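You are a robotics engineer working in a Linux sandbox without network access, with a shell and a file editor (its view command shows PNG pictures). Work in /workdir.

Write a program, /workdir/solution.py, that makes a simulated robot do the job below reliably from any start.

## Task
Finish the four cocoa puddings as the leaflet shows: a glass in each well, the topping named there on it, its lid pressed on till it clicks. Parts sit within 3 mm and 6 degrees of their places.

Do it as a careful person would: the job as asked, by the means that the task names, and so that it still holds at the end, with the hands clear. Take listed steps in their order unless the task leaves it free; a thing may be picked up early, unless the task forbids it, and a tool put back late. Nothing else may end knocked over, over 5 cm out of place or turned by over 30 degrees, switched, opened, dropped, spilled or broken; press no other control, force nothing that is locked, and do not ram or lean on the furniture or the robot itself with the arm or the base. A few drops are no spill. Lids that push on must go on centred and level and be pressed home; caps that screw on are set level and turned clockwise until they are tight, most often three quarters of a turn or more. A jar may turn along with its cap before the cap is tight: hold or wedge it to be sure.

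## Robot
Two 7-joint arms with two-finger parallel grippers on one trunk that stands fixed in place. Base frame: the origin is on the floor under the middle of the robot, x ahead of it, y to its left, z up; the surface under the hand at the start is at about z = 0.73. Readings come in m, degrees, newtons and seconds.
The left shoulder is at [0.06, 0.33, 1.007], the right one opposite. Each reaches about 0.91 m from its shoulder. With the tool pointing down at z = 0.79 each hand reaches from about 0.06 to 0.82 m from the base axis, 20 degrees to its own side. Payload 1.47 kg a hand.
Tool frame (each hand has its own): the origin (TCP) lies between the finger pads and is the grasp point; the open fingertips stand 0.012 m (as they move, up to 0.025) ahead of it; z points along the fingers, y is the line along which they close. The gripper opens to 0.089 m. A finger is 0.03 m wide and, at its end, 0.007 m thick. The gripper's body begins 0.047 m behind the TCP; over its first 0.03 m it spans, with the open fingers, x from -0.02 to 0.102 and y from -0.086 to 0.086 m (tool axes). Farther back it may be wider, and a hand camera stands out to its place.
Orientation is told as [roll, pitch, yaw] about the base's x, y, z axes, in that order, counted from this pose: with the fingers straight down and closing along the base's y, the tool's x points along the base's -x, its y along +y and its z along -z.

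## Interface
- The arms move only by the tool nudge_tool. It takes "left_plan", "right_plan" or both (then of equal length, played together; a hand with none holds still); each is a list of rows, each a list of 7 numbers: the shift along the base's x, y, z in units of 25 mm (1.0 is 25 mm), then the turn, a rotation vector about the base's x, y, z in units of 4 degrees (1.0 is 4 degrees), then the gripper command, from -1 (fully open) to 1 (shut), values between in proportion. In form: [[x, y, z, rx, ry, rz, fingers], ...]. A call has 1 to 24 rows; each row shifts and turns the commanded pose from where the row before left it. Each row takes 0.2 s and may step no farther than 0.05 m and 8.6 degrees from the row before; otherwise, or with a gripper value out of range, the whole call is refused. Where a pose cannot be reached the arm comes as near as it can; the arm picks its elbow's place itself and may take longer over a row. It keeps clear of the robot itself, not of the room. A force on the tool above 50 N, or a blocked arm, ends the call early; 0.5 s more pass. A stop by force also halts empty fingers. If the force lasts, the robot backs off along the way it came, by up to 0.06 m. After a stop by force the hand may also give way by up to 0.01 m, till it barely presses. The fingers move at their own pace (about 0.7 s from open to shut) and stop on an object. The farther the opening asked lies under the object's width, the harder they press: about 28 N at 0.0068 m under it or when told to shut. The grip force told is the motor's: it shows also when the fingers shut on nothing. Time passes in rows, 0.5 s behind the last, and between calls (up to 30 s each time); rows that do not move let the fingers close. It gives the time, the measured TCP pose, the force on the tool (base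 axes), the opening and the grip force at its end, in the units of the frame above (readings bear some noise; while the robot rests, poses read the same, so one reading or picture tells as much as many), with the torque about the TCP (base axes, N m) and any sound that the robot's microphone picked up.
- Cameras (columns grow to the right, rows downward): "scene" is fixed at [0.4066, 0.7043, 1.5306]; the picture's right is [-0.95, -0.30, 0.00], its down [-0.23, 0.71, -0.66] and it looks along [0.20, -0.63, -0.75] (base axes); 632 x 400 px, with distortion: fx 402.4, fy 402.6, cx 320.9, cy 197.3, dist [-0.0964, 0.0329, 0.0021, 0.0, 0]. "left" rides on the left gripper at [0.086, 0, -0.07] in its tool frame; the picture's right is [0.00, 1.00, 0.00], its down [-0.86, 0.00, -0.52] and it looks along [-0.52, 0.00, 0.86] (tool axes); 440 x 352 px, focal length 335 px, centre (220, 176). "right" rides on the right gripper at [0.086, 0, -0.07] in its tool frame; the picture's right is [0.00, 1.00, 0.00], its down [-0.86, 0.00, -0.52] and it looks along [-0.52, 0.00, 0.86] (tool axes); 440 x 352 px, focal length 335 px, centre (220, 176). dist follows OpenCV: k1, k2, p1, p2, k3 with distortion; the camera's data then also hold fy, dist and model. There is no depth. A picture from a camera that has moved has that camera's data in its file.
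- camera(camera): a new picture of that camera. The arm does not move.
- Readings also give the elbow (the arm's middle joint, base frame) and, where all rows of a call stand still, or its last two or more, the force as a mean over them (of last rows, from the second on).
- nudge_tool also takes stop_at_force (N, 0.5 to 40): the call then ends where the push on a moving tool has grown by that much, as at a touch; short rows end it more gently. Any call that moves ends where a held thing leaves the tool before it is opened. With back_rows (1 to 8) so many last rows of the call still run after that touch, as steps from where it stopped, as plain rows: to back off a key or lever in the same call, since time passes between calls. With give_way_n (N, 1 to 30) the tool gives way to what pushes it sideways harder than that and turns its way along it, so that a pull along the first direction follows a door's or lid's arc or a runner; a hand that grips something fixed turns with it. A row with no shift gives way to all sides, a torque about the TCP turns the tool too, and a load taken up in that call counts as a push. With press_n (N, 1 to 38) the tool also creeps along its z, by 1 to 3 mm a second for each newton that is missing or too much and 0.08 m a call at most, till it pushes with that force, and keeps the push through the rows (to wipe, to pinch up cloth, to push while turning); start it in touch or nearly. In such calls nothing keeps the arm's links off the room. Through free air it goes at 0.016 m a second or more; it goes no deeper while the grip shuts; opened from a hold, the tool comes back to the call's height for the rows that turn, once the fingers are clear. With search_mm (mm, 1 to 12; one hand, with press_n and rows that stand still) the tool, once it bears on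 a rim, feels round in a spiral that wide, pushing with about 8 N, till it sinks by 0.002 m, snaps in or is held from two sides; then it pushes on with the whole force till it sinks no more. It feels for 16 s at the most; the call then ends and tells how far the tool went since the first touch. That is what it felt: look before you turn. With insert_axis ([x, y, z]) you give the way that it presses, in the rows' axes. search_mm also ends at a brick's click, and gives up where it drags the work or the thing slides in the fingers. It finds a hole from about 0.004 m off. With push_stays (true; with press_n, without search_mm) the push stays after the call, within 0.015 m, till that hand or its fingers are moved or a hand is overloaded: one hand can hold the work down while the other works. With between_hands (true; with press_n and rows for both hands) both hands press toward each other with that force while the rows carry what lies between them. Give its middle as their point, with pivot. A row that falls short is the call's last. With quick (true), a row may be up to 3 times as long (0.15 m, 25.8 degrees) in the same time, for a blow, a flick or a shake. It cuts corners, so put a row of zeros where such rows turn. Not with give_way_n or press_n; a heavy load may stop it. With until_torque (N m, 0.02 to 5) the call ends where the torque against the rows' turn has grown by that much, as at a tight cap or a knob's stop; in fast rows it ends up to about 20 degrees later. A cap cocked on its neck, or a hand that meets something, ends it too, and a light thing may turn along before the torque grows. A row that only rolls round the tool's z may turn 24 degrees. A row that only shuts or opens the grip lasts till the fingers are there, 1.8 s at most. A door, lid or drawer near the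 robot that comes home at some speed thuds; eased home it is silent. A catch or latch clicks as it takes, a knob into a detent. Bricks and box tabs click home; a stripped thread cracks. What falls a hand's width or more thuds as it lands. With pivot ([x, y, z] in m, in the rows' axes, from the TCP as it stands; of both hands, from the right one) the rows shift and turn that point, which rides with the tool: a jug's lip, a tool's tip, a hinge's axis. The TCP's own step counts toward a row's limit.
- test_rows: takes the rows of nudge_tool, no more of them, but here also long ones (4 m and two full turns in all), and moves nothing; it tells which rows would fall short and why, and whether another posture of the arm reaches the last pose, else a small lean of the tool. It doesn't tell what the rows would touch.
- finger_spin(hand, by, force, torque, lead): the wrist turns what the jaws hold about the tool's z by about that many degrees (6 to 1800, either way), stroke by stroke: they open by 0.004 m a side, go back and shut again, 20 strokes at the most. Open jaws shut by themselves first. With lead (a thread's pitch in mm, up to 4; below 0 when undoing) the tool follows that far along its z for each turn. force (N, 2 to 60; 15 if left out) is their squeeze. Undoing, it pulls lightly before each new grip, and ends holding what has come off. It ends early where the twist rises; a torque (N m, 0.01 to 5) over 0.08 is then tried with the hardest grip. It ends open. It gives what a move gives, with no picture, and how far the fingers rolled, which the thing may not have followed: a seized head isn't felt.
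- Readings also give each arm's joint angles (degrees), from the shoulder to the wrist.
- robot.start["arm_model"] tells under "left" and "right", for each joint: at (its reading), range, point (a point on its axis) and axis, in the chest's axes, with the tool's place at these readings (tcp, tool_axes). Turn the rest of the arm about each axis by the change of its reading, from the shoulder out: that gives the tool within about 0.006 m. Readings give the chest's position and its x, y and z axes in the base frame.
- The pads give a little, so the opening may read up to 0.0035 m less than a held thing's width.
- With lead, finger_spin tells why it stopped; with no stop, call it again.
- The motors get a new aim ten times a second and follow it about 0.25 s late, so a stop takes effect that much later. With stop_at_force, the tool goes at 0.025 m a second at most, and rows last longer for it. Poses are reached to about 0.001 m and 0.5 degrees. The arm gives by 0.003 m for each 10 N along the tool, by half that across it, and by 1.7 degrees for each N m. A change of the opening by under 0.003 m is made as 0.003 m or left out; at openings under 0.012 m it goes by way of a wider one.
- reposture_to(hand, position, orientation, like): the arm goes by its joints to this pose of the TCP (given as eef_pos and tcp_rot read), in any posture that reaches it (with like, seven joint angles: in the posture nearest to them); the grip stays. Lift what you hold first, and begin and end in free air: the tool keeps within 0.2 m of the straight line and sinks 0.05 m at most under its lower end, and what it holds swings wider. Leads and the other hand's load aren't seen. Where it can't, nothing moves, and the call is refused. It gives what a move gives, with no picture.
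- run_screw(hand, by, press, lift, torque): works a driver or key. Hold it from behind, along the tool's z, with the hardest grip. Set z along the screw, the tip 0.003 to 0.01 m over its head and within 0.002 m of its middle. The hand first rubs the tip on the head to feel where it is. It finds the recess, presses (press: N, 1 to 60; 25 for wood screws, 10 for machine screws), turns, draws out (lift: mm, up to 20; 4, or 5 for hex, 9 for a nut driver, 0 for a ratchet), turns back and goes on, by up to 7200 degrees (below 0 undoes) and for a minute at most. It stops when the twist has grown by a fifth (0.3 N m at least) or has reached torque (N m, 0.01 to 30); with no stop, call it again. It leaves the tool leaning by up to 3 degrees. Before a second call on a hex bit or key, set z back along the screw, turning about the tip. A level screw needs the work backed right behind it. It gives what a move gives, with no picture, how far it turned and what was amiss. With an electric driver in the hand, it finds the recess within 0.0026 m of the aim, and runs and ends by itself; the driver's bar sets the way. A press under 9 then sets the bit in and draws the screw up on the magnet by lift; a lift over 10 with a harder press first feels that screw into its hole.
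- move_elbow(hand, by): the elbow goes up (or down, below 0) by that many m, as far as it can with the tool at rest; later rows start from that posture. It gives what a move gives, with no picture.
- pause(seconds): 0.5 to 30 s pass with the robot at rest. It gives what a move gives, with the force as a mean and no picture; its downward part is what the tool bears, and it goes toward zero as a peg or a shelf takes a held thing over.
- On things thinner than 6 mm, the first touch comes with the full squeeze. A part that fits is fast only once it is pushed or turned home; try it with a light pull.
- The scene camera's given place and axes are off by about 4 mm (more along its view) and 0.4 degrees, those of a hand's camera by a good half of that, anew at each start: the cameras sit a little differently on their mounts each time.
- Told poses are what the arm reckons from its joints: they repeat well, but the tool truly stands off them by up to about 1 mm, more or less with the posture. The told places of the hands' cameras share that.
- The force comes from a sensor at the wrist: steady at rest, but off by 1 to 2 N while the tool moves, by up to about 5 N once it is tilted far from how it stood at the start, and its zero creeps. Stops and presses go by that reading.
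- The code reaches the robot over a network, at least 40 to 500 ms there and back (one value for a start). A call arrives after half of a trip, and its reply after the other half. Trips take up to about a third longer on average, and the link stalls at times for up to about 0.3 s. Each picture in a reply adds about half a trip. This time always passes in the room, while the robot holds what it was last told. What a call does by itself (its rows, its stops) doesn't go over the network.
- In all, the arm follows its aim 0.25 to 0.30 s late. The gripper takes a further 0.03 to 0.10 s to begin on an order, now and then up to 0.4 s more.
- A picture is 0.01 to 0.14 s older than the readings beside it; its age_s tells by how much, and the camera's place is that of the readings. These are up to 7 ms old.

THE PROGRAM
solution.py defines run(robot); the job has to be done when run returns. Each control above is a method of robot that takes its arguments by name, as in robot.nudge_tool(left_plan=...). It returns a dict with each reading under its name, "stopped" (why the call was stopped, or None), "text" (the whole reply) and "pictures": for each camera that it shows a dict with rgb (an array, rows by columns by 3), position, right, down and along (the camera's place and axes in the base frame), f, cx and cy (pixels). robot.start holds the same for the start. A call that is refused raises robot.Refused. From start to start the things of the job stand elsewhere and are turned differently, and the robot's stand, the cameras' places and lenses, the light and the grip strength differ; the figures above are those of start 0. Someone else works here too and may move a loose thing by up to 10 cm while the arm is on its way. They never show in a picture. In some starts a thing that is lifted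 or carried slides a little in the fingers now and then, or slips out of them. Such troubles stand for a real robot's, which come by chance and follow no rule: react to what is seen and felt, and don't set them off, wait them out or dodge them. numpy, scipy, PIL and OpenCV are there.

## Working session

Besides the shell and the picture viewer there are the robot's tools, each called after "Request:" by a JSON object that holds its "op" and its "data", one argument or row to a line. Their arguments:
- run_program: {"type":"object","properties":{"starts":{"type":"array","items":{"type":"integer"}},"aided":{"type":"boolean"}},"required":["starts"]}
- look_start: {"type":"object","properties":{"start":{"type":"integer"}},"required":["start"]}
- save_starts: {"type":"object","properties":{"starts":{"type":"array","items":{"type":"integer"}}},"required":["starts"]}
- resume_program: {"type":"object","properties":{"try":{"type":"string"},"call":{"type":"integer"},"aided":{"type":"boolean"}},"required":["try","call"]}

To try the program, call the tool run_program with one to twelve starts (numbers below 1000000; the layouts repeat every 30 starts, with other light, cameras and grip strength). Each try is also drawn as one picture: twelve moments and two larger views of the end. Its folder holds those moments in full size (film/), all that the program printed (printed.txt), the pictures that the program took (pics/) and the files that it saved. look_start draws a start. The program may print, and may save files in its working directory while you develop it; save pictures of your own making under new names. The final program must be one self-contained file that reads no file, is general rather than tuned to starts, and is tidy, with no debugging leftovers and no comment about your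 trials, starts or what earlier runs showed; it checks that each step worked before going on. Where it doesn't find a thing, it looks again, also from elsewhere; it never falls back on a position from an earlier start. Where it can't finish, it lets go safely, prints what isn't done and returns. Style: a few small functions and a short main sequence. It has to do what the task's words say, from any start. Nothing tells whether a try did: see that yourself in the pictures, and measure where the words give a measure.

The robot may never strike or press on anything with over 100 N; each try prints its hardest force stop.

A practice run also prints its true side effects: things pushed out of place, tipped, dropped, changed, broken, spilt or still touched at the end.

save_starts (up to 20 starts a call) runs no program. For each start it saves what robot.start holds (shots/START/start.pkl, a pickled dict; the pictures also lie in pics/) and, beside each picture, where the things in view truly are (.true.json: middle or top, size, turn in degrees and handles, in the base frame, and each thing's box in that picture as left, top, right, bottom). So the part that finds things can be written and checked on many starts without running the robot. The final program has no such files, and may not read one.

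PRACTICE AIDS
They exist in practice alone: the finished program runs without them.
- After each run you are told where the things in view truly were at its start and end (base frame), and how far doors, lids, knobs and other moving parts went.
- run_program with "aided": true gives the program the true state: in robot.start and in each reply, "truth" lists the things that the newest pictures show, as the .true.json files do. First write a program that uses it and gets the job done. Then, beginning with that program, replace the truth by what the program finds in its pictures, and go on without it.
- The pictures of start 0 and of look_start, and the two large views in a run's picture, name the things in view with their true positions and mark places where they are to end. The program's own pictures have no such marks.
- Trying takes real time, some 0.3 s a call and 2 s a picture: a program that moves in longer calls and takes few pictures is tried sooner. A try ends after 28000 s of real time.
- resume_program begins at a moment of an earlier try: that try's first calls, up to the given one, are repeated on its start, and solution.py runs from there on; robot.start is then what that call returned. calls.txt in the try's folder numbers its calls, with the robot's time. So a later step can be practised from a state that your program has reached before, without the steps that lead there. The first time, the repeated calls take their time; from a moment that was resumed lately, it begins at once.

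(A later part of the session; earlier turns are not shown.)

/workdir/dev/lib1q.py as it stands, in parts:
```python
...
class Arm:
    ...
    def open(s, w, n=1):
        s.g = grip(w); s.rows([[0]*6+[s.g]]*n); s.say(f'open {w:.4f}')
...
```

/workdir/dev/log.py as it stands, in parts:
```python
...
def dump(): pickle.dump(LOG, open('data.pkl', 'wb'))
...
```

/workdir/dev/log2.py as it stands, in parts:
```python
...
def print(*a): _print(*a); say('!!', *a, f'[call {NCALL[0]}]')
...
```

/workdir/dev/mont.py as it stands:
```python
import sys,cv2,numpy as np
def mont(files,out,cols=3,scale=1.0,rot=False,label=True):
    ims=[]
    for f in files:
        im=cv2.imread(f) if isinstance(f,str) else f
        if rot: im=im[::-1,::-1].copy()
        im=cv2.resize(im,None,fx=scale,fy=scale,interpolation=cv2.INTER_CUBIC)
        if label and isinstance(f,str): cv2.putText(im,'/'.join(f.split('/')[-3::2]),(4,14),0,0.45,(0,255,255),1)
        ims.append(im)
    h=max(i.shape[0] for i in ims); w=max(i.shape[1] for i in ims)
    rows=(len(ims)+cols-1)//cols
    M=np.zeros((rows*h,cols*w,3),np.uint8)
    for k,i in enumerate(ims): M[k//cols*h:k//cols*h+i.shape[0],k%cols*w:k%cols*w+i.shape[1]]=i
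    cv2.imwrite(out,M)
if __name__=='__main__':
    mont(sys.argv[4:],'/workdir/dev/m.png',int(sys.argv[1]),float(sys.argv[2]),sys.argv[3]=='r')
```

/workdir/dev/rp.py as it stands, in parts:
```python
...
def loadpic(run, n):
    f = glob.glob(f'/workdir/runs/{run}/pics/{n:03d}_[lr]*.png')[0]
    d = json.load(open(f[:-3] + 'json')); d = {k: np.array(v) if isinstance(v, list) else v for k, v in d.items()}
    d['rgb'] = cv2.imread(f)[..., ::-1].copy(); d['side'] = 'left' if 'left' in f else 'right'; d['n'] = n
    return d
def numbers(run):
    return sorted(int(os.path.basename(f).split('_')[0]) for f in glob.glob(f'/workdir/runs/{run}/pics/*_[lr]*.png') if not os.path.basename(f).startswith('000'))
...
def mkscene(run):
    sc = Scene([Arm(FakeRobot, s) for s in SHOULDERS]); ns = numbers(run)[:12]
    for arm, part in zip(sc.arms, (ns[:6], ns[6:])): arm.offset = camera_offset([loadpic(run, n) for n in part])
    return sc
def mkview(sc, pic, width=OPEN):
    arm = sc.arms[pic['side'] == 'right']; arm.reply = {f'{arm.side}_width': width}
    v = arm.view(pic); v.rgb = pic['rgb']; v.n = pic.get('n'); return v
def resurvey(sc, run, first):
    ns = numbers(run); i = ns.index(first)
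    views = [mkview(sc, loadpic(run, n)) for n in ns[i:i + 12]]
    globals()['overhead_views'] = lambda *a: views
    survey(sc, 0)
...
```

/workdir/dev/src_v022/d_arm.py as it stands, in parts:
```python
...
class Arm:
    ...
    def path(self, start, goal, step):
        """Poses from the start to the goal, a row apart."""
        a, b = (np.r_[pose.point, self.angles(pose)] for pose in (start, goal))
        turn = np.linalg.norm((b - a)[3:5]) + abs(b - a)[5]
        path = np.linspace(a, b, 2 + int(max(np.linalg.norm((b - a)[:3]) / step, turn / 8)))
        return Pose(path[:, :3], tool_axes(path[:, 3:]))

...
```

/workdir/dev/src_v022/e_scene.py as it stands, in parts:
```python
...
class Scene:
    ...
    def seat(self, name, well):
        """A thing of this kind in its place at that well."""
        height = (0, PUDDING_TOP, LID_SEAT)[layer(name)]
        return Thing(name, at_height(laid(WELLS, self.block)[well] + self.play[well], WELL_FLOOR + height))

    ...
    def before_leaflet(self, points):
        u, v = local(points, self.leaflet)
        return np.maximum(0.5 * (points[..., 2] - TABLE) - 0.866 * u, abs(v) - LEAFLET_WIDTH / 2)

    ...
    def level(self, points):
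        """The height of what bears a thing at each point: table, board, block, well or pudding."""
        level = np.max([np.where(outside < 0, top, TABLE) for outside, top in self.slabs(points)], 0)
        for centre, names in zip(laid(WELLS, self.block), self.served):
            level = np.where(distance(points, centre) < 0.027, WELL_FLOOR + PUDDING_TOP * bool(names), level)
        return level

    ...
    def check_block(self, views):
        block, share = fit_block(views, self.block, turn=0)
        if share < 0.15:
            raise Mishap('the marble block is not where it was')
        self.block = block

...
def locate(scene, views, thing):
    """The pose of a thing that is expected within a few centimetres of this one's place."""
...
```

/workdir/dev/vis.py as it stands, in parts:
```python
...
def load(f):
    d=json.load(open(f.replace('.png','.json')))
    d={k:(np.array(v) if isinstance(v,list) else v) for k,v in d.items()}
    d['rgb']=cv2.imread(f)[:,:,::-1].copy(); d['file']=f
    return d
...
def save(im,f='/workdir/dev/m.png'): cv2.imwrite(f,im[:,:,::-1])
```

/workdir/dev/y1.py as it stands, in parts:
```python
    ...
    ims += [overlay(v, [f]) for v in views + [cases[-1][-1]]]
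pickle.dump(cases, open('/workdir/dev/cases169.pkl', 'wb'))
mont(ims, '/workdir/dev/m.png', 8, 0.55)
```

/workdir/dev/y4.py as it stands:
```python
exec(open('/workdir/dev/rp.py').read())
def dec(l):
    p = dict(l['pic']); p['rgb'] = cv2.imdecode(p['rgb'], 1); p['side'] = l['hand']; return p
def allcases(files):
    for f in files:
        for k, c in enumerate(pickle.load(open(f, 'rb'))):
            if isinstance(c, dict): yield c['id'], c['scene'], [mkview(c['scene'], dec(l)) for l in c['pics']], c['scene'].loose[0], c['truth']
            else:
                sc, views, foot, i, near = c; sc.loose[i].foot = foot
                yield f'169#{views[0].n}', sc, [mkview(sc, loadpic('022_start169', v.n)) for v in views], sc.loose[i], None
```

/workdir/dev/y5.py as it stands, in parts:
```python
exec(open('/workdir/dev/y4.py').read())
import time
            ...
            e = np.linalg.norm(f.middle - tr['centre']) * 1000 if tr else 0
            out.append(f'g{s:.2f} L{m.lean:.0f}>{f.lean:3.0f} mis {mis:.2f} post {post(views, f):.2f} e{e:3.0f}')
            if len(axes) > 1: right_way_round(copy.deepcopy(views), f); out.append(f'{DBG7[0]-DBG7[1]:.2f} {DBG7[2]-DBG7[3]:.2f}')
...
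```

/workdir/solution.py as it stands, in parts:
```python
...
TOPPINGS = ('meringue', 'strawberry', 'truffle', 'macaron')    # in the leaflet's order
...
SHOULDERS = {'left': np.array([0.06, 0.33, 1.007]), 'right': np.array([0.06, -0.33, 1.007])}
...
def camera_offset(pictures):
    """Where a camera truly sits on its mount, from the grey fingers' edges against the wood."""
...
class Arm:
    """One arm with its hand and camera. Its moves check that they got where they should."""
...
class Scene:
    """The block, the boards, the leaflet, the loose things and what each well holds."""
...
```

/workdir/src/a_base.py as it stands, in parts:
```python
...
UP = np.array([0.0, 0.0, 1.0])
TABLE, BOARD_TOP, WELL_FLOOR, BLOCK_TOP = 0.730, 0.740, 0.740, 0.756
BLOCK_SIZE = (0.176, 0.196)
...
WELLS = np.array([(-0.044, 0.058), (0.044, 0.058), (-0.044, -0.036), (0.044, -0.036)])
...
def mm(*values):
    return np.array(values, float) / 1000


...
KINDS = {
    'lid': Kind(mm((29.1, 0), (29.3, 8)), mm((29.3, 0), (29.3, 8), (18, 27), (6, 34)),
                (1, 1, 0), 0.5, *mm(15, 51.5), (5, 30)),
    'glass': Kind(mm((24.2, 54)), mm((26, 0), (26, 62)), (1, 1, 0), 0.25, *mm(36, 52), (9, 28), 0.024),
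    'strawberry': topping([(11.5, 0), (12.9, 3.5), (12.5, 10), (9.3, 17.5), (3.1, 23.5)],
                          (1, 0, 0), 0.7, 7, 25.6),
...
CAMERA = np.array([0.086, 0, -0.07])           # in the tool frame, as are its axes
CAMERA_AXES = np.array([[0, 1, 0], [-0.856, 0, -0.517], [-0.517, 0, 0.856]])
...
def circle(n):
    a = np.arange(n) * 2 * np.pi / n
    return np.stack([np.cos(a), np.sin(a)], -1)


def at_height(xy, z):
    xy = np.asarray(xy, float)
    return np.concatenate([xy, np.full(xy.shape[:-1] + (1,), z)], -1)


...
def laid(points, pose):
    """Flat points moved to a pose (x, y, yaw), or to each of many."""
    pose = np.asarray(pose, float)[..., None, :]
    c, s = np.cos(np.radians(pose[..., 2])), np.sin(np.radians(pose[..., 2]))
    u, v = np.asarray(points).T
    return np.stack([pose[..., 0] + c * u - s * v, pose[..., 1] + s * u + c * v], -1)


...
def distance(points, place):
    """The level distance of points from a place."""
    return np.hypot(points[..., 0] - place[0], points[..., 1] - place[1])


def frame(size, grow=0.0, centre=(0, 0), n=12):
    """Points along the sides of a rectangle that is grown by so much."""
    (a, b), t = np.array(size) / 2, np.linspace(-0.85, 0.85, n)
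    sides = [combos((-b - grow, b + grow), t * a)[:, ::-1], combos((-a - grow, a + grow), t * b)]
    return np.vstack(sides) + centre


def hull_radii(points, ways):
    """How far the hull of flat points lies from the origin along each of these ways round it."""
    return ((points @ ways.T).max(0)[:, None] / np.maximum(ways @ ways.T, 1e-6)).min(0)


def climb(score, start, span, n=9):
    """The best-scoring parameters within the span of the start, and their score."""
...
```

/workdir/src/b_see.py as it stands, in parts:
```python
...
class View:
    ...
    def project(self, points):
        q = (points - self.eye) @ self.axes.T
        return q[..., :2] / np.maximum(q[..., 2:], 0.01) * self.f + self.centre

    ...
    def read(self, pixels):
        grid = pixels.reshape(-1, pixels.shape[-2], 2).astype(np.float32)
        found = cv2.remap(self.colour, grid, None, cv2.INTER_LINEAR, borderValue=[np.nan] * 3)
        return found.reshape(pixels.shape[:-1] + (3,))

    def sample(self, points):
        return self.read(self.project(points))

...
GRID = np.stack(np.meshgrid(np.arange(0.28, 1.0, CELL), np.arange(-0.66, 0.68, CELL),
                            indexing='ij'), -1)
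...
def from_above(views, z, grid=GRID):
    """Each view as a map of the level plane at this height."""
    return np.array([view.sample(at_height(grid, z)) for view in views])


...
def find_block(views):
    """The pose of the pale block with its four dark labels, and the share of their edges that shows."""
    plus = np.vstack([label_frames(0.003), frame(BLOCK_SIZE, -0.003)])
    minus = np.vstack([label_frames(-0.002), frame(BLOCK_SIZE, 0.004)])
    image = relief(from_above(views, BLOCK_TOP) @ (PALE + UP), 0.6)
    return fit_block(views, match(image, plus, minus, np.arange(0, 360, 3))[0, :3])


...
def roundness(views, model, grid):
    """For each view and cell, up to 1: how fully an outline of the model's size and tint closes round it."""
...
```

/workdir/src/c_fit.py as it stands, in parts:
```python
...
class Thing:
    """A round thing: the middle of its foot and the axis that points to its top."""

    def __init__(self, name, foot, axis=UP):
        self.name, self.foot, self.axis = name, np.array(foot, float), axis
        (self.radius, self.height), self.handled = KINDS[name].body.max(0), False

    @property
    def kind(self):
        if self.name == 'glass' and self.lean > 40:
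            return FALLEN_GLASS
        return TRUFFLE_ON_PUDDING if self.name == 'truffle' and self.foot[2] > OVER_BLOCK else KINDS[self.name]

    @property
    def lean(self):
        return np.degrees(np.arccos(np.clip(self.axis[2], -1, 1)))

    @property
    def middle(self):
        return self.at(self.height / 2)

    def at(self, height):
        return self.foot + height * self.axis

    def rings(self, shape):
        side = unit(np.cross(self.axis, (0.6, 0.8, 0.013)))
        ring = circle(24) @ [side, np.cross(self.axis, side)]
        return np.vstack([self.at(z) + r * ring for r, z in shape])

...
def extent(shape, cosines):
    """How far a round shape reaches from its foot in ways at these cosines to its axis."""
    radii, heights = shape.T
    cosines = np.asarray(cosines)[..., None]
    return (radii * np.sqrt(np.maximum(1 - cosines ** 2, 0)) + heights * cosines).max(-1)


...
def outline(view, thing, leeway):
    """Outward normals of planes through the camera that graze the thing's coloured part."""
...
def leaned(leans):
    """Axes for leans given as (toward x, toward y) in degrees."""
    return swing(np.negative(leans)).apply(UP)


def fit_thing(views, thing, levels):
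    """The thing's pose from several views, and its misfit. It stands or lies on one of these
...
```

View /workdir/dev/m.png

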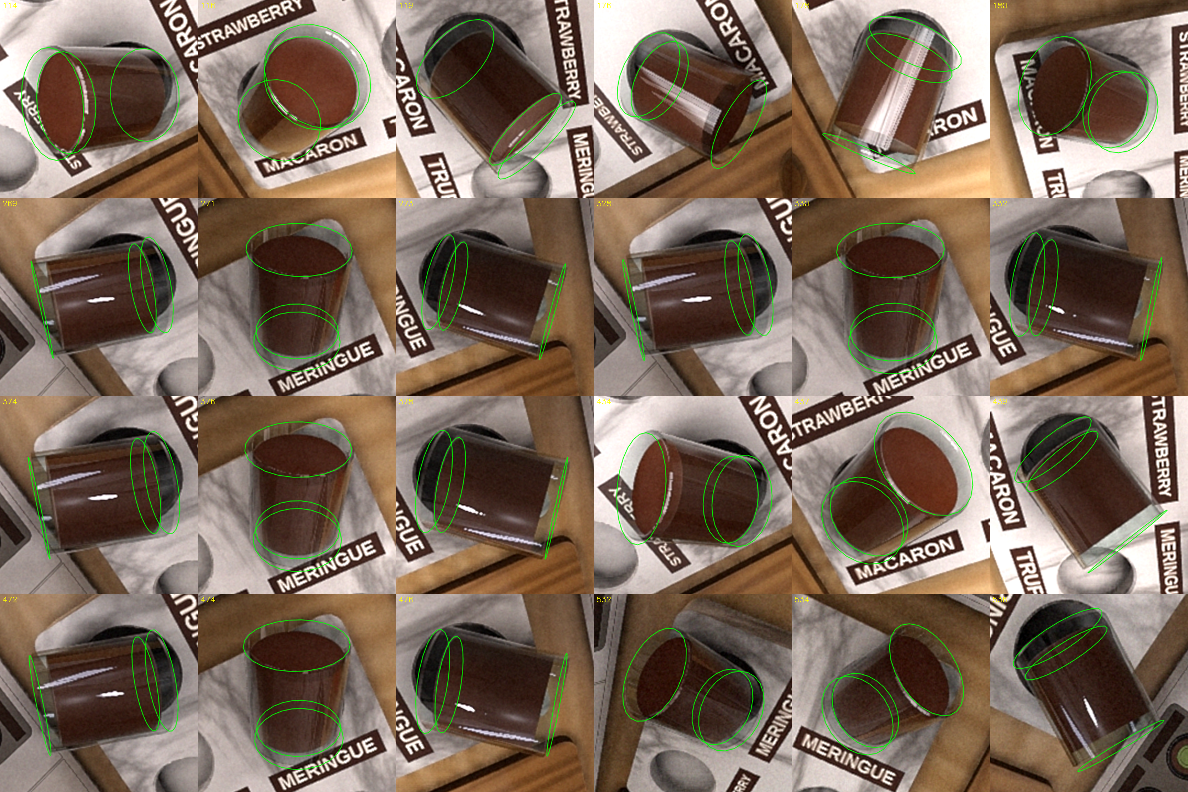

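```bash
cd /workdir && cat > dev/y6.py <<'EOF'
exec(open('/workdir/dev/rp.py').read())
run = '022_start169'; sc = mkscene(run); ns = numbers(run)
sc = pickle.load(open('/workdir/dev/cases169.pkl', 'rb'))[0][0]
ims = []
def peaks(score, n=6):
    out = []; score = score.copy()
    for _ in range(n):
        k = score.argmax(); p = GRID.reshape(-1, 2)[k]; out.append(f'{p[0]*1000:.0f},{p[1]*1000:.0f}:{score.flat[k]:.2f}'); score[distance(GRID, p) < 0.04] = 0
    return ' '.join(out)
for first in (82, 145, 199, 298, 504):
    i = ns.index(first); views = [mkview(sc, loadpic(run, n)) for n in ns[i:i + 12]]
    free = sc.before_leaflet(at_height(GRID, TABLE)) > 0.005; level = sc.level(GRID); score = np.zeros(level.shape)
    for foot in (0.737, BLOCK_TOP):
        here = abs(level - foot) < 0.008
        score[here] = np.nan_to_num(np.nanmax(roundness(views, Thing('glass', foot * UP), GRID), 0))[here]
    print(first, peaks(score * free))
    sub = GRID[130:250, 290:440]; s2 = np.zeros(level.shape)
    for axis in leaned(circle(8) * 60):
        m = Thing('glass', (WELL_FLOOR + extent(KINDS['glass'].body, -axis[2])) * UP, axis)
        s2[130:250, 290:440] = np.maximum(s2[130:250, 290:440], np.nan_to_num(np.nanmax(roundness(views, m, sub), 0)))
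    print('   leaning', peaks(s2, 4))
EOF
time python dev/y6.py
```

```text
82 572,230:1.00 570,316:1.00 652,310:0.99 636,96:0.62 592,-52:0.44 626,-84:0.36
   leaning 632,102:0.53 730,0:0.33 636,-54:0.32 594,-48:0.31
145 572,316:0.99 572,226:0.99 652,306:0.99 590,134:0.44 644,-78:0.31 590,-66:0.30
   leaning 606,126:0.50 580,4:0.29 568,108:0.28 716,16:0.25
199 572,224:1.00 570,316:0.98 648,308:0.96 568,128:0.34 632,-90:0.30 606,-56:0.30
   leaning 610,122:0.40 730,124:0.30 722,10:0.29 586,-14:0.27
298 570,314:1.00 652,308:1.00 732,10:0.63 614,108:0.57 592,-52:0.45 624,-84:0.35
   leaning 722,20:0.72 628,104:0.60 604,-54:0.33 588,-10:0.29
504 530,-242:1.00 570,316:0.99 650,306:0.99 732,-2:0.65 592,-56:0.46 708,30:0.33
   leaning 724,18:0.64 604,-50:0.31 588,-10:0.30 580,126:0.26
real	0m18.396s
user	0m17.045s
sys	0m2.495s
```

```bash
cd /workdir && cat > dev/y7.py <<'EOF'
exec(open('/workdir/dev/rp.py').read())
def report(sc, views):
    out = []
    for c in laid(WELLS, sc.block):
        pts = at_height(c + np.vstack([circle(12) * r for r in mm(8, 14, 19)]), 0.75)
        rim = at_height(laid(frame(BLOCK_SIZE, -0.004), sc.block), BLOCK_TOP)
        d = np.array([np.median(v.sample(pts), 0) - np.nanmedian(v.sample(rim), 0) for v in views])
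        out.append(f'{np.nanmin(d[:, 0]):5.2f} {np.nanmax(d[:, 2]):5.2f}')
    return ' | '.join(out)
run = '022_start169'; ns = numbers(run)
sc = pickle.load(open('/workdir/dev/cases169.pkl', 'rb'))[0][0]
for first in (4, 82, 145, 199, 298, 504):
    i = ns.index(first); print(first, report(sc, [mkview(sc, loadpic(run, n)) for n in ns[i:i + 12]]))
for run in sorted(os.path.basename(f) for f in glob.glob('/workdir/runs/02[12]_*'))[:9]:
    sc = mkscene(run); views = [mkview(sc, loadpic(run, n)) for n in numbers(run)[:12]]
    sc.block = find_block(views)[0]; print(run, report(sc, views))
EOF
time python dev/y7.py
```

```text
4 -0.01 -0.17 |  0.00 -0.46 | -0.00 -0.14 | -0.01  0.02
82 -0.00 -0.15 |  0.00 -0.46 |  0.30 -1.49 | -0.00  0.05
145 -0.00 -0.17 |  0.01 -0.52 |  0.05 -0.69 | -0.01 -0.13
199 -0.00 -0.13 | -0.00 -0.32 |  0.15 -0.80 | -0.00 -0.03
298 -0.01 -0.05 |  0.32 -1.27 |  0.37 -1.51 | -0.01  0.15
504 -0.00 -0.08 |  0.28 -1.21 | -0.00 -0.05 | -0.01  0.11
021_start151  0.02 -0.25 |  0.03 -0.68 |  0.04 -0.18 |  0.02 -0.20
021_start152  0.01 -0.36 |  0.02 -0.72 |  0.02 -0.39 |  0.02 -0.35
021_start155  0.00 -0.19 |  0.01 -0.37 |  0.01 -0.29 |  0.01 -0.17
021_start157  0.00 -0.25 |  0.01 -0.60 |  0.01 -0.28 |  0.00 -0.20
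021_start159  0.00 -0.29 |  0.02 -0.50 |  0.01 -0.26 |  0.01 -0.13
021_start160 -0.00 -0.19 |  0.02 -0.52 |  0.01 -0.22 |  0.00 -0.15
022_start162 -0.00 -0.08 |  0.00 -0.21 |  0.01 -0.31 |  0.00 -0.21
022_start164 -0.00 -0.08 | -0.00 -0.21 | -0.00 -0.16 | -0.00 -0.14
022_start166  0.01 -0.41 |  0.03 -0.82 |  0.03 -0.67 |  0.00  0.02
real	0m43.429s
user	0m38.263s
sys	0m3.320s
```

```bash
cd /workdir && sed -i "s/d = np.array(\[np.median(v.sample(pts), 0)/d = np.array([np.mean(v.sample(pts), 0)/; s/out.append(f'{np.nanmin(d\[:, 0\]):5.2f} {np.nanmax(d\[:, 2\]):5.2f}')/out.append(f'{np.nanmin(d[:, 0]):5.2f} {np.nanmedian(d[:, 0]):5.2f} {np.isfinite(d[:,0]).sum()}')/; s/\[:9\]/[:4]/" dev/y7.py && python dev/y7.py; cat > dev/y8.py <<'EOF'
# replays the topping measurements on the puddings of an unaided run
exec(open('/workdir/dev/rp.py').read())
for run in sys.argv[1:]:
    sc = mkscene(run); ns = numbers(run); resurvey(sc, run, ns[0]); sc.loose = []
    pics = [loadpic(run, n) for n in ns]; print(run, sc.block)
    def axis(p):
        A = np.array([p[k] for k in ('right', 'down', 'along')]).T @ CAMERA_AXES
        return p['position'] - A @ CAMERA, A[:, 2]
    i = 12
    while i < len(pics) - 2:
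        ax = [axis(p) for p in pics[i:i + 3]]
        if max(np.linalg.norm(a[0] - ax[0][0]) for a in ax) < 0.008:
            o, z = ax[1]
            for name, h in [('glass', 0.794), ('top', 0.805)]:
                p = o + z * (h - o[2]) / z[2]; d = distance(laid(WELLS, sc.block), p); w = d.argmin()
                if d[w] < 0.012 and (name == 'glass') == (not sc.served[w]):
                    views = [mkview(sc, q) for q in pics[i:i + 3]]
                    nm = 'glass' if name == 'glass' else sc.menu[w]
                    th = sc.seat(nm, w); f = locate(sc, views, th); sc.check_block(views); seat = sc.seat(nm, w)
                    g = fit_thing(views, sc.seat('glass', w), np.array([WELL_FLOOR]))
                    print(pics[i]['n'], pics[i]['side'][0], nm, 'foot', f.foot[:2] * 1000, 'off seat', (f.foot - seat.foot)[:2] * 1000, 'block', sc.block[:2] * 1000, 'glass', g[0].foot[:2] * 1000, f'{g[1]:.2f} lean {g[0].lean:.0f}')
                    if nm == 'glass': sc.play[w] = np.clip(0.8 * (f.foot - seat.foot)[:2], -0.0015, 0.0015); sc.served[w] = ['glass']
                    break
            i += 3
        else: i += 1
EOF
python dev/y8.py 022_start168 021_start151
```

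```text
4 -0.00 -0.00 2 |  0.00  0.02 3 | -0.00  0.00 3 | -0.01  0.01 5
82 -0.00 -0.00 2 |  0.00  0.01 3 |  0.26  0.37 3 | -0.01  0.00 5
145 -0.00  0.00 3 |  0.01  0.02 3 |  0.13  0.30 4 | -0.00 -0.00 4
199 -0.00  0.00 2 | -0.00  0.01 4 |  0.19  0.24 2 | -0.00  0.01 3
298 -0.01 -0.00 2 |  0.28  0.33 3 |  0.31  0.42 3 | -0.01  0.00 5
504 -0.00 -0.00 2 |  0.27  0.27 3 | -0.00  0.00 3 | -0.01  0.00 5
021_start151  0.02  0.03 3 |  0.03  0.03 3 |  0.04  0.05 5 |  0.03  0.04 5
021_start152  0.01  0.01 2 |  0.01  0.02 3 |  0.02  0.02 2 |  0.02  0.02 4
021_start155  0.00  0.00 2 |  0.01  0.02 4 |  0.02  0.02 3 |  0.01  0.02 3
021_start157  0.00  0.00 2 |  0.01  0.02 4 |  0.01  0.01 2 |  0.01  0.01 3
022_start168 [  0.639   0.112 269.548]
110 l glass foot [696.298 156.078] off seat [ 0.101 -0.014] block [637.851 112.551] glass [696.273 156.097] 0.22 lean 0
164 l glass foot [695.237  67.213] off seat [-0.537 -0.882] block [638.122 112.551] glass [695.225  67.215] 0.25 lean 0
215 l glass foot [600.848 156.289] off seat [-0.586 -0.702] block [637.086 112.708] glass [600.859 156.265] 0.36 lean 0
264 l glass foot [600.306  68.655] off seat [-0.399 -0.181] block [637.051 112.551] glass [600.302  68.676] 0.38 lean 0
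321 l meringue foot [694.188  66.221] off seat [-0.819 -1.134] block [637.786 112.516] glass [695.111  67.202] 0.30 lean 0
379 l strawberry foot [696.941 155.574] off seat [ 0.59  -0.314] block [637.926 112.359] glass [696.272 155.927] 0.27 lean 0
431 l truffle foot [601.937  67.607] off seat [ 1.442 -1.076] block [637.16  112.542] glass [600.5    68.751] 0.32 lean 0
471 l truffle foot [600.893  66.33 ] off seat [ 0.327 -2.353] block [637.23  112.542] glass [600.499  68.687] 0.19 lean 0
512 l truffle foot [600.667  68.75 ] off seat [ 0.172 -0.02 ] block [637.16 112.63] glass [600.412  68.757] 0.31 lean 0
563 l macaron foot [600.531 157.133] off seat [-0.422  0.712] block [637.073 112.7  ] glass [601.23  156.177] 0.73 lean 0
021_start151 [  0.667  -0.005 270.035]
100 r glass foot [724.727 -47.38 ] off seat [-0.135  1.328] block [666.835  -4.743] glass [724.692 -47.408] 0.36 lean 0
157 l glass foot [725.632  40.023] off seat [0.272 0.215] block [667.386  -4.227] glass [725.626  40.003] 0.38 lean 0
212 r glass foot [629.612 -47.704] off seat [-0.765  0.922] block [666.35   -4.603] glass [629.666 -47.821] 0.39 lean 0
263 l glass foot [631.949  39.397] off seat [ 0.765 -0.528] block [667.211  -4.052] glass [631.958  39.43 ] 0.37 lean 0
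318 r meringue foot [723.394 -47.372] off seat [-0.888  0.221] block [666.363  -4.691] glass [724.72  -47.394] 0.41 lean 0
370 l strawberry foot [725.557  39.101] off seat [ 0.002 -0.757] block [667.364  -4.35 ] glass [725.596  39.978] 0.46 lean 0
427 r truffle foot [630.047 -47.342] off seat [0.409 0.528] block [666.223  -4.586] glass [629.768 -47.785] 0.49 lean 0
516 l macaron foot [632.673  39.1  ] off seat [ 0.881 -0.298] block [667.207  -4.157] glass [631.668  39.267] 0.49 lean 0
```

```bash
cd /workdir && cat > dev/y9.py <<'EOF'
import pickle, glob, sys, numpy as np
np.set_printoptions(suppress=True, linewidth=200, precision=2)
TOP = ('meringue', 'strawberry', 'chocolate truffle', 'pistachio macaron')
A = []
for f in sys.argv[1:]:
    L = pickle.load(open(f, 'rb')); out = []
    for n in TOP:
        seq = []
        for l in L:
            t = [t for t in l['truth'] if t['name'] == n and t['centre'][2] > 0.8 and t['centre'][2] < 0.808]
            if not t: continue
            g = [g for g in l['truth'] if 'glass of' in g['name'] and np.hypot(*np.subtract(g['centre'], t[0]['centre'])[:2]) < 0.01]
            lid = [g for g in l['truth'] if 'lid' in g['name'] and np.linalg.norm(np.subtract(g['centre'], t[0]['centre'])) < 0.012]
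            if g: seq.append((bool(lid), np.array(t[0]['centre'][:2]) * 1000, np.array(g[0]['centre'][:2]) * 1000, t[0]['yaw']))
        b = [s for s in seq if not s[0]]; a = [s for s in seq if s[0]]
        if b and a:
            b, a = b[-1], a[-1]; A.append([*(b[1] - b[2]), *(a[1] - a[2]), *(a[2] - b[2])])
            out.append(f'{n[-7:]} {(b[1]-b[2]).round().astype(int)}>{(a[1]-a[2]).round().astype(int)} g{(a[2]-b[2]).round().astype(int)} y{a[3]-b[3]:.0f}')
    print(f.split('/')[-2][9:], ' | '.join(out))
A = np.array(A); print('rms before', np.sqrt((A[:, :2] ** 2).sum(1).mean()), 'after', np.sqrt((A[:, 2:4] ** 2).sum(1).mean()), 'change', np.sqrt(((A[:, 2:4] - A[:, :2]) ** 2).sum(1).mean()), 'means', A.mean(0))
EOF
python dev/y9.py runs/01[4678]*/data.pkl
```

```text
103 eringue [-1  0]>[-1  1] g[1 1] y-1 | macaron [ 0 -1]>[ 0 -1] g[1 0] y1
18 eringue [0 0]>[0 0] g[1 1] y0 | macaron [0 0]>[-1  0] g[0 0] y1
93 eringue [-1  0]>[-1 -1] g[1 1] y-2 | macaron [-2 -1]>[-3  0] g[ 0 -1] y1
97 eringue [-1 -1]>[-1 -1] g[0 0] y0 | macaron [-1  1]>[-1  0] g[0 2] y-1
120 eringue [-1  0]>[-1 -1] g[1 0] y2 | truffle [0 2]>[0 1] g[1 1] y2 | macaron [-1  1]>[-1  0] g[0 0] y0
123 eringue [0 0]>[0 0] g[1 0] y-2 | awberry [-1  0]>[-1 -1] g[1 1] y0 | truffle [ 0 -1]>[ 0 -1] g[0 0] y-1
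133 eringue [-3 -1]>[-3  0] g[0 1] y-2 | awberry [-1 -1]>[-1 -1] g[0 0] y-1 | truffle [-1  0]>[-1  1] g[0 0] y1
137 eringue [ 0 -1]>[ 1 -1] g[0 0] y1 | awberry [ 0 -1]>[ 0 -2] g[0 0] y0 | truffle [ 1 -1]>[0 0] g[2 0] y0
126 eringue [-1  0]>[-1  0] g[0 2] y0 | awberry [0 0]>[0 0] g[0 0] y0 | truffle [-1  1]>[-1  1] g[1 1] y1 | macaron [0 2]>[0 1] g[1 1] y-1
135 eringue [-1  1]>[-1  2] g[0 0] y2 | awberry [0 1]>[0 1] g[1 1] y-1 | truffle [1 1]>[1 2] g[ 1 -1] y0 | macaron [ 0 -1]>[0 0] g[0 0] y0
141 eringue [ 0 -1]>[ 0 -1] g[1 0] y0 | awberry [-1  1]>[-1  1] g[0 1] y1 | truffle [0 1]>[-1  1] g[1 1] y1 | macaron [-1  0]>[-1 -1] g[0 0] y1
147 eringue [-1  0]>[0 0] g[-1  0] y1 | awberry [0 1]>[1 1] g[0 0] y1 | truffle [0 0]>[0 0] g[0 0] y0 | macaron [-1 -1]>[-2  0] g[1 0] y0
124 eringue [0 0]>[0 0] g[2 0] y-1 | awberry [-1  0]>[-1  0] g[0 1] y-2 | truffle [0 1]>[0 1] g[0 0] y1 | macaron [-1 -1]>[-1 -1] g[1 0] y1
128 eringue [0 0]>[-1  0] g[0 0] y1 | awberry [1 0]>[1 0] g[ 1 -1] y3 | truffle [-1  0]>[-2  0] g[1 1] y-1 | macaron [-1  0]>[-1  0] g[0 0] y0
131 eringue [ 0 -1]>[-1  0] g[1 0] y-1 | awberry [ 1 -1]>[ 1 -1] g[1 0] y1 | truffle [-1 -1]>[-1  1] g[ 0 -1] y-1 | macaron [1 0]>[1 0] g[0 0] y1
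142 awberry [-2  1]>[-2  0] g[1 1] y0
rms before 1.261680123761121 after 1.377664394427565 change 0.8451542547285166 means [-0.47 -0.02 -0.57  0.02  0.49  0.29]
```

```bash
cd /workdir && md5sum solution.py dev/solution_v022.py && diff -r src dev/src_v022 | head -50; cat > dev/z1.py <<'EOF'
# topping-on-pudding measurement against truth (aided runs)
exec(open('/workdir/dev/y4.py').read())
NAME = {'pistachio macaron': 'macaron', 'chocolate truffle': 'truffle', 'strawberry': 'strawberry', 'meringue': 'meringue'}
R = []
for f in sys.argv[1:]:
    L = pickle.load(open(f, 'rb')); run = f.split('/')[-2]
    sc = Scene([Arm(FakeRobot, s) for s in SHOULDERS])
    for arm, part in zip(sc.arms, (L[:6], L[6:12])): arm.offset = camera_offset([dec(l) for l in part])
    sc.block = find_block([mkview(sc, dec(l)) for l in L[:12]])[0]; sc.boards = []
    for i, l in enumerate(L[:-2]):
        if l['tag'] != 'close' or l.get('id') != i or L[i + 2].get('id') != i: continue
        d = distance(laid(WELLS, sc.block), l['foot']); w = d.argmin(); nm = l['name']
        if d[w] > 0.008 or nm == 'lid' or (nm != 'glass' and l['foot'][2] < 0.78): continue
        views = [mkview(sc, dec(q)) for q in L[i:i + 3]]
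        try:
            fo = locate(sc, views, sc.seat(nm, w)); sc.check_block(views); seat = sc.seat(nm, w)
            if nm == 'glass':
                if fo.lean < 1 and np.linalg.norm(fo.foot - seat.foot) < 0.004:
                    sc.play[w] = 0; sc.play[w] = np.clip(0.8 * (fo.foot - sc.seat(nm, w).foot)[:2], -0.0015, 0.0015); sc.served[w] = ['glass']
                continue
            g, mis = fit_thing(views, sc.seat('glass', w), np.array([WELL_FLOOR]))
        except Mishap as m: print(run, i, m); continue
        # mean truth over this and later pictures, while the topping stays
        rel = []
        for q in L[i:]:
            t = [t for t in q['truth'] if NAME.get(t['name']) == nm]
            gg = [u for u in q['truth'] if 'glass of' in u['name'] and distance(np.array(u['centre']), seat.foot) < 0.01]
            if q['tag'] == 'near' and q.get('name') == nm: break
            if t and gg: rel.append(tuple(np.subtract(t[0]['centre'], gg[0]['centre'])[:2].round(4) * 1000))
        if not rel or fo.lean > 1: continue
        tr = np.mean(sorted(set(rel)), 0); a, b = (fo.foot - seat.foot)[:2] * 1000, (fo.foot - g.foot)[:2] * 1000
        R.append([*tr, *a, *b, mis, TOPPINGS.index(nm), l['hand'] == 'left'])
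        if max(np.linalg.norm(a - tr), np.linalg.norm(b - tr)) > 1.5: print(run, i, nm, l['hand'], 'true', tr, 'seat', a.round(1), 'direct', b.round(1), f'{mis:.2f}', flush=True)
R = np.array(R); np.save('/workdir/dev/z1.npy', R)
rms = lambda e: np.sqrt((e ** 2).sum(1).mean()).round(2)
print(len(R), 'seat', rms(R[:, 2:4] - R[:, :2]), (R[:, 2:4] - R[:, :2]).mean(0), 'direct', rms(R[:, 4:6] - R[:, :2]), (R[:, 4:6] - R[:, :2]).mean(0), 'between', rms(R[:, 2:4] - R[:, 4:6]))
for k in range(4):
    S = R[R[:, 7] == k]; print(TOPPINGS[k], len(S), rms(S[:, 2:4] - S[:, :2]), rms(S[:, 4:6] - S[:, :2]), (S[:, 4:6] - S[:, :2]).mean(0), 'true', S[:, :2].mean(0), rms(S[:, :2]))
EOF
time python dev/z1.py runs/01[678]*/data.pkl
```

```text
5f604b7e05e4560131c3843bd70f2b5a  solution.py
5f604b7e05e4560131c3843bd70f2b5a  dev/solution_v022.py
diff -r src/a_base.py dev/src_v022/a_base.py
120,124d119
< def hull_radii(points, ways):
<     """How far the hull of flat points lies from the origin along each of these ways round it."""
<     return ((points @ ways.T).max(0)[:, None] / np.maximum(ways @ ways.T, 1e-6)).min(0)
< 
< 
diff -r src/b_see.py dev/src_v022/b_see.py
203,205c203,204
<     centre = model.at(max(kind.shape[kind.shape[:, 0].argmax(), 1], 0.008))
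<     corners = model.rings(kind.shape) - centre
<     for view, colours in zip(views, from_above(views, centre[2], grid)):
---
>     z, cosines = kind.shape[kind.shape[:, 0].argmax(), 1], circle(16) @ model.axis[:2]
>     for colours in from_above(views, model.at(max(z, 0.008))[2], grid):
207,208d205
<         ray = view.axes[2] if model.lean else UP
<         radii = hull_radii(corners[:, :2] - corners[:, 2:] * ray[:2] / ray[2], circle(16))
215c212
<         for way, radius in zip(circle(16), radii):
---
>         for way, radius in zip(circle(16), extent(kind.shape - (0, z), cosines)):
diff -r src/c_fit.py dev/src_v022/c_fit.py
74c74,75
<     radii = hull_radii(expected - middle, ways)
---
>     reach = ((expected - middle) @ ways.T).max(0)
>     radii = (reach[:, None] / np.maximum(ways @ ways.T, 1e-6)).min(0)
016_start120 94 macaron left true [-1. -2.] seat [-0.4 -2.2] direct [  6.4 -20.5] 1.13
016_start120 99 macaron left true [-1.   0.5] seat [-0.3  0.2] direct [  7.2 -17.2] 0.97
016_start133 34 no glass is seen where it is looked for
016_start133 110 macaron left true [-2.  0.] seat [-0.9 -0.2] direct [7.4 5.3] 0.63
017_start135 88 macaron left true [ 0.  -0.5] seat [ 1.2 -0.7] direct [  9.1 -10.9] 0.84
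017_start141 68 truffle left true [-0.5  1. ] seat [-0. -1.] direct [ 0.1 -0.8] 0.22
017_start141 76 macaron left true [-1.  -0.5] seat [ 0.5 -0.2] direct [18.4 12.7] 0.70
017_start147 95 macaron left true [-1.667 -0.667] seat [-1.  -0.6] direct [13.9 12. ] 0.75
018_start124 125 macaron left true [-1. -1.] seat [-0.8 -0.3] direct [15.4 12.2] 0.55
018_start128 150 macaron left true [-1.  0.] seat [-0.6  0. ] direct [10.6 -9. ] 0.75
018_start131 156 macaron left true [1. 0.] seat [1.1 0.3] direct [  4.  -11.9] 0.77
018_start142 143 macaron left true [ 0. -1.] seat [ 0.9 -1. ] direct [  3.  -14.6] 0.63
52 seat 0.8 [ 0.383 -0.158] direct 7.67 [ 2.19  -0.839] between 7.4
meringue 12 0.75 0.7 [0.405 0.084] true [-0.542 -0.25 ] 1.3
strawberry 12 0.75 0.62 [ 0.179 -0.173] true [-0.417  0.042] 1.33
truffle 14 0.86 0.69 [ 0.224 -0.364] true [-0.071  0.143] 1.28
macaron 14 0.82 14.74 [ 7.409 -2.675] true [-0.19 -0.69] 1.95
real	2m9.927s
user	2m2.033s
sys	0m5.888s
```

```bash
cd /workdir && cat > dev/z2.py <<'EOF'
exec(open('/workdir/dev/y4.py').read())
ims = []
def show(views, t):
    for v in views:
        outline(v, t, 0.002); pts, clear = DBG3
        k = 5; c = v.project(t.middle).astype(int); h = 38
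        im = np.clip(v.rgb[c[1]-h:c[1]+h, c[0]-h:c[0]+h, ::-1] * (110 / v.rgb[c[1]-h:c[1]+h, c[0]-h:c[0]+h].mean()), 0, 255).astype(np.uint8)
        im = cv2.resize(im, None, fx=k, fy=k, interpolation=cv2.INTER_CUBIC)
        P = lambda p: ((p - c + h + 0.5) * k).astype(np.int32)
        cv2.polylines(im, [cv2.convexHull(P(v.project(t.rings(t.kind.shape))))], True, (0, 255, 0), 1, cv2.LINE_AA)
        for p, ok in zip(P(pts), clear): cv2.circle(im, tuple(map(int, p)), 1, (255, 255, 0) if ok else (0, 0, 255), -1)
        ims.append(im)
run = '022_start168'; sc = mkscene(run); ns = numbers(run); i = ns.index(512)
views = [mkview(sc, loadpic(run, n)) for n in ns[i:i + 3]]
t, mis = fit_thing(views, Thing('truffle', (0.6007, 0.0688, 0.794)), np.array([0.794])); print(t.foot, mis); show(views, t)
L = pickle.load(open('/workdir/runs/017_start141/data.pkl', 'rb'))
for arm, part in zip(sc.arms, (L[:6], L[6:12])): arm.offset = camera_offset([dec(l) for l in part])
views = [mkview(sc, dec(q)) for q in L[68:71]]
t, mis = fit_thing(views, Thing('truffle', at_height(L[68]['foot'][:2], 0.794)), np.array([0.794])); print(t.foot, mis); show(views, t)
for j in range(68, len(L), 6): print(j, [(u['name'][:5], u['centre'], u['tilt']) for u in L[j]['truth'] if distance(np.array(u['centre']), t.foot) < 0.01])
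mont(ims, '/workdir/dev/m.png', 3, 1)
EOF
python dev/z2.py
```

```text
[0.601 0.069 0.794] 0.9051391754183886
[0.659 0.022 0.794] 0.7267497568602644
68 [('glass', [0.66, 0.023, 0.771], 0), ('choco', [0.66, 0.024, 0.805], 0)]
74 [('glass', [0.66, 0.023, 0.771], 0), ('choco', [0.66, 0.024, 0.805], 0)]
80 [('glass', [0.66, 0.023, 0.771], 0), ('choco', [0.66, 0.024, 0.805], 0)]
86 [('glass', [0.66, 0.023, 0.771], 0), ('choco', [0.66, 0.024, 0.805], 0)]
92 [('glass', [0.66, 0.023, 0.771], 0), ('choco', [0.66, 0.024, 0.805], 0)]
98 [('glass', [0.66, 0.023, 0.771], 0), ('choco', [0.66, 0.024, 0.805], 0)]
104 [('glass', [0.66, 0.023, 0.771], 0), ('choco', [0.66, 0.024, 0.805], 0)]
110 [('glass', [0.661, 0.024, 0.771], 0), ('choco', [0.66, 0.025, 0.805], 0), ('dome ', [0.661, 0.024, 0.811], 0)]
```

View /workdir/dev/m.png

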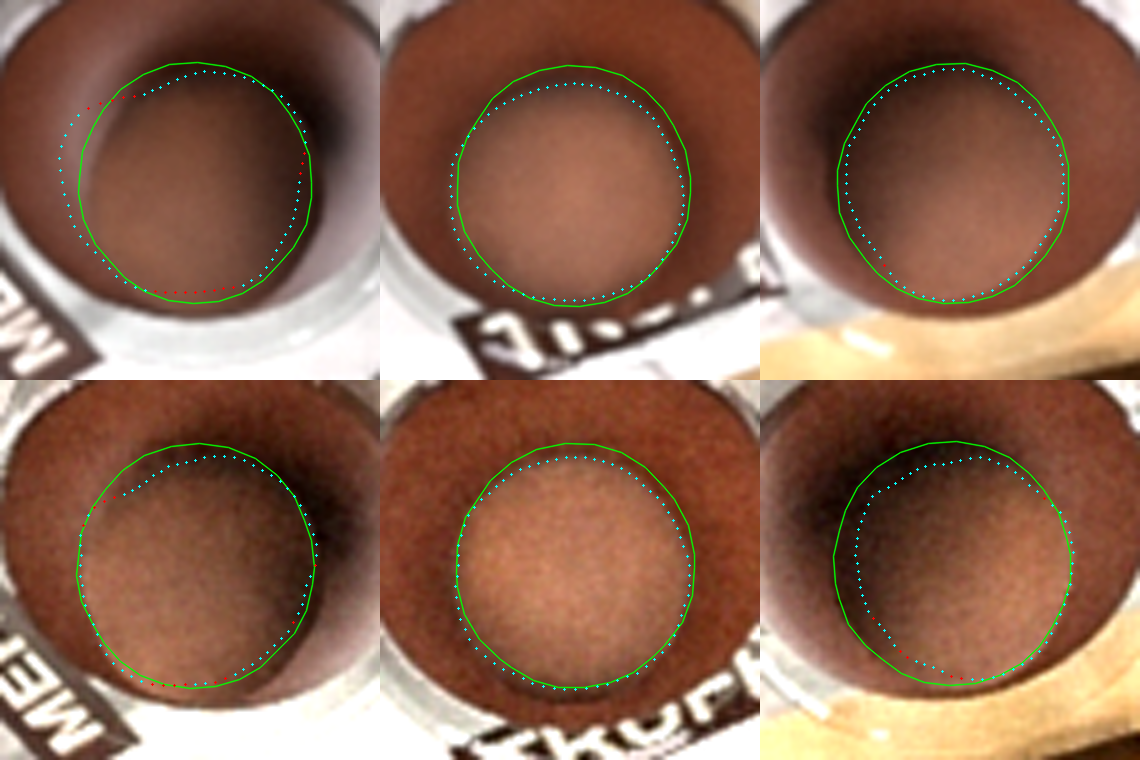

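```bash
cd /workdir && python - <<'EOF'
import sys; sys.path.insert(0,'/workdir/dev')
from ed import sub
sub('src/c_fit.py', '''    def at(self, height):
''', '''    @property
    def girth(self):
        """The middle of the widest part that shows its colour."""
        return self.at(max(self.kind.shape[self.kind.shape[:, 0].argmax(), 1], 0.008))

    def at(self, height):
''')
sub('src/b_see.py', '''    centre = model.at(max(kind.shape[kind.shape[:, 0].argmax(), 1], 0.008))
    corners = model.rings(kind.shape) - centre
    for view, colours in zip(views, from_above(views, centre[2], grid)):
''', '''    corners = model.rings(kind.shape) - model.girth
    for view, colours in zip(views, from_above(views, model.girth[2], grid)):
''')
EOF
grep -n "def locate" -A 20 src/e_scene.py; grep -n "def last_look" -A 14 src/g_job.py
```

```text
176:def locate(scene, views, thing):
177-    """The pose of a thing that is expected within a few centimetres of this one's place."""
178-    fits, standing, lying = [], [UP], at_height(circle(16)[:8], 0)
179-    for axes in (standing, lying) if thing.name == 'glass' else (standing,):
180-        model = first_guess(scene, views, thing, axes)
181-        with contextlib.suppress(Mishap):
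182-            fits.append(fit_thing(views, model, scene.levels(model.middle, thing.radius + 0.005)))
183-            global DBG5; DBG5 = (DBG9, [round(f[1], 2) for f in fits])
184-    found, misfit = min(fits, key=lambda fit: fit[1], default=(None, np.inf))
185-    if misfit > 1.3:
186-        raise Mishap(f'no {thing.name} is seen where it is looked for')
187-    if found.name == 'lid' and found.foot[2] > scene.levels(found.foot, found.radius).max() + 0.02:
188-        raise Mishap('a lid lies upside down')
189-    return right_way_round(views, found) if found.kind is FALLEN_GLASS else found
167:def last_look(scene):
168-    """Strikes off every lid that does not show on its glass, seen from high above."""
169-    arm = min(scene.arms, key=lambda arm: distance(arm.shoulder, scene.block))
170-    scene.use(arm).travel(overhead(scene.block[:2]))
171-    views = [arm.look()]
172-    for well, names in enumerate(scene.served):
173-        seat = scene.seat('lid', well)
174-        grid = patch(seat.foot)
175-        score = np.nanmax(roundness(views, seat, grid)[0, distance(grid, seat.foot) < 0.005])
176-        global DBG8; DBG8 = globals().get('DBG8', []) + [round(float(score), 2)]
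177-        if 'lid' in names and score < 0.2:
178-            names.remove('lid')
179-
180-
181-def attempt(scene, step, *arguments):
```

```bash
cd /workdir && cat > dev/z3.py <<'EOF'
# collects truffle-on-pudding views with the true offset from the glass
exec(open('/workdir/dev/y4.py').read())
C = []
for f in sorted(glob.glob('/workdir/runs/01[3-9]*/data.pkl') + glob.glob('/workdir/runs/020*/data.pkl')):
    L = pickle.load(open(f, 'rb')); run = f.split('/')[-2]; sc = None
    for i, l in enumerate(L[:-2]):
        if l['tag'] != 'close' or l.get('id') != i or L[i + 2].get('id') != i or l['name'] != 'truffle' or l['foot'][2] < 0.78: continue
        if sc is None:
            sc = Scene([Arm(FakeRobot, s) for s in SHOULDERS])
            for arm, part in zip(sc.arms, (L[:6], L[6:12])): arm.offset = camera_offset([dec(l) for l in part])
        rel = []
        for q in L[i:]:
            t = [t for t in q['truth'] if 'truffle' in t['name'] and t['tilt'] < 5]
            gg = [u for u in q['truth'] if 'glass of' in u['name'] and distance(np.array(u['centre']), l['foot']) < 0.012]
            if q['tag'] == 'near' and q.get('name') == 'truffle': break
            if t and gg: rel.append((*t[0]['centre'][:2], *gg[0]['centre'][:2]))
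        if not rel: continue
        rel = np.array(sorted(set(rel))); views = [mkview(sc, dec(q)) for q in L[i:i + 3]]
        g, mis = fit_thing(views, Thing('glass', at_height(rel[0, 2:], WELL_FLOOR)), np.array([WELL_FLOOR]))
        if g.lean < 1: C.append((f'{run[9:]}#{i}', views, g.foot[:2] + (rel[:, :2] - rel[:, 2:]).mean(0), g.foot[:2]))
for run, n, rel in [('022_start168', 512, (0, 2)), ('021_start151', 427, (-1, 0))]:
    sc = mkscene(run); ns = numbers(run); i = ns.index(n); views = [mkview(sc, loadpic(run, n)) for n in ns[i:i + 3]]
    g, mis = fit_thing(views, Thing('glass', (0.6005, 0.0687, 0.74) if n == 512 else (0.63, -0.0478, 0.74)), np.array([WELL_FLOOR]))
    C.append((f'{run[9:]}#{n}', views, g.foot[:2] + mm(*rel), g.foot[:2]))
pickle.dump(C, open('/workdir/dev/tru.pkl', 'wb')); print(len(C))
EOF
python dev/z3.py; cat > dev/z4.py <<'EOF'
exec(open('/workdir/dev/y4.py').read())
C = pickle.load(open('/workdir/dev/tru.pkl', 'rb'))
def rep(name, E):
    E = np.array(E) * 1000; n = np.linalg.norm(E, axis=1)
    print(f'{name:34s} rms {np.sqrt((n**2).mean()):.2f} mean {E.mean(0).round(2)} top {np.sort(n)[::-1][:4].round(1)}', flush=True)
base = TRUFFLE_ON_PUDDING
for tint, con in [((-1, 0, 0.4), 0.25), ((-1, 0, 0.2), 0.25), ((-1, 0, 0), 0.2), ((-1, 0, 0), 0.5), ((-1, -1, 0), 0.15), ((-1, -1, 0), 0.4), ((-1, 0, 0.4), 1.0), ((-1, -0.5, 0.1), 0.3), ((-1, 0, 0), 10)]:
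    TRUFFLE_ON_PUDDING = base._replace(tint=tint, contrast=con); E = []
    for id, views, tr, g in C:
        try: E.append(fit_thing(views, Thing('truffle', at_height(g, 0.794)), np.array([0.794]))[0].foot[:2] - tr)
        except Mishap: E.append(mm(5, 0))
    rep(f'{tint} {con}', E)
TRUFFLE_ON_PUDDING = base
def rigid(views, t, w, cap, d, grow=0):
    parts = []
    for v in views:
        e = v.project(t.rings(t.kind.shape + (grow, 0))); m = (e.min(0) + e.max(0)) / 2; ways = circle(72)
        parts.append((v, m + hull_radii(e - m, ways)[:, None] * ways - v.project(t.middle), ways))
    def score(xy):
        s = 0
        for v, rim, ways in parts:
            p = v.project(at_height(xy, t.middle[2]))[:, None] + rim
            s = s + np.nanmean(np.tanh(np.linalg.norm((v.read(p + d * ways) - v.read(p - d * ways)) * w, axis=-1) / cap), -1)
        return s
    return climb(score, t.foot[:2], mm(4, 4), n=13)[0]
for w in [(1, 1, 1), (3, 3, 1)]:
    for cap in (0.15, 0.4):
        for d in (0.8, 1.6):
            rep(f'rigid {w} {cap} {d}', [rigid(views, Thing('truffle', at_height(g, 0.794)), w, cap, d) - tr for id, views, tr, g in C])
EOF
time python dev/z4.py
```

```text
30
(-1, 0, 0.4) 0.25                  rms 47.21 mean [12.45 11.24] top [130.6 130.5 129.3 125.5]
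(-1, 0, 0.2) 0.25                  rms 47.26 mean [12.56 11.12] top [131.6 131.6 129.2 123.9]
(-1, 0, 0) 0.2                     rms 47.82 mean [12.54 11.39] top [136.5 129.4 129.1 127.9]
(-1, 0, 0) 0.5                     rms 41.11 mean [9.28 8.7 ] top [135.7 129.  123.8  16.6]
(-1, -1, 0) 0.15                   rms 47.68 mean [12.45 11.87] top [137.2 129.4 129.3 125.9]
(-1, -1, 0) 0.4                    rms 41.24 mean [9.29 8.79] top [132.3 129.3 128.9  12.1]
(-1, 0, 0.4) 1.0                   rms 47.54 mean [12.34 11.65] top [131.5 130.  129.9 127.9]
(-1, -0.5, 0.1) 0.3                rms 40.08 mean [9.18 8.31] top [129.  127.  123.3  13. ]
(-1, 0, 0) 10                      rms 47.57 mean [11.77 12.15] top [130.5 130.3 129.5 128.5]
rigid (1, 1, 1) 0.15 0.8           rms 47.38 mean [12.03 11.51] top [130.2 130.  129.3 128.3]
rigid (1, 1, 1) 0.15 1.6           rms 47.42 mean [12.3  11.65] top [130.5 130.1 129.4 128.4]
rigid (1, 1, 1) 0.4 0.8            rms 47.27 mean [11.78 12.02] top [130.2 129.4 129.4 127.4]
rigid (1, 1, 1) 0.4 1.6            rms 47.25 mean [11.95 11.77] top [130.1 129.3 129.3 127.6]
rigid (3, 3, 1) 0.15 0.8           rms 47.52 mean [11.93 11.95] top [131.1 130.1 129.6 128.1]
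rigid (3, 3, 1) 0.15 1.6           rms 47.46 mean [11.99 11.98] top [130.2 129.9 129.7 128.2]
rigid (3, 3, 1) 0.4 0.8            rms 47.56 mean [12.09 11.74] top [131.2 130.6 129.7 128.2]
rigid (3, 3, 1) 0.4 1.6            rms 47.55 mean [12.   12.04] top [131.1 130.  129.7 128.3]
real	0m45.831s
user	0m42.125s
sys	0m2.414s
```

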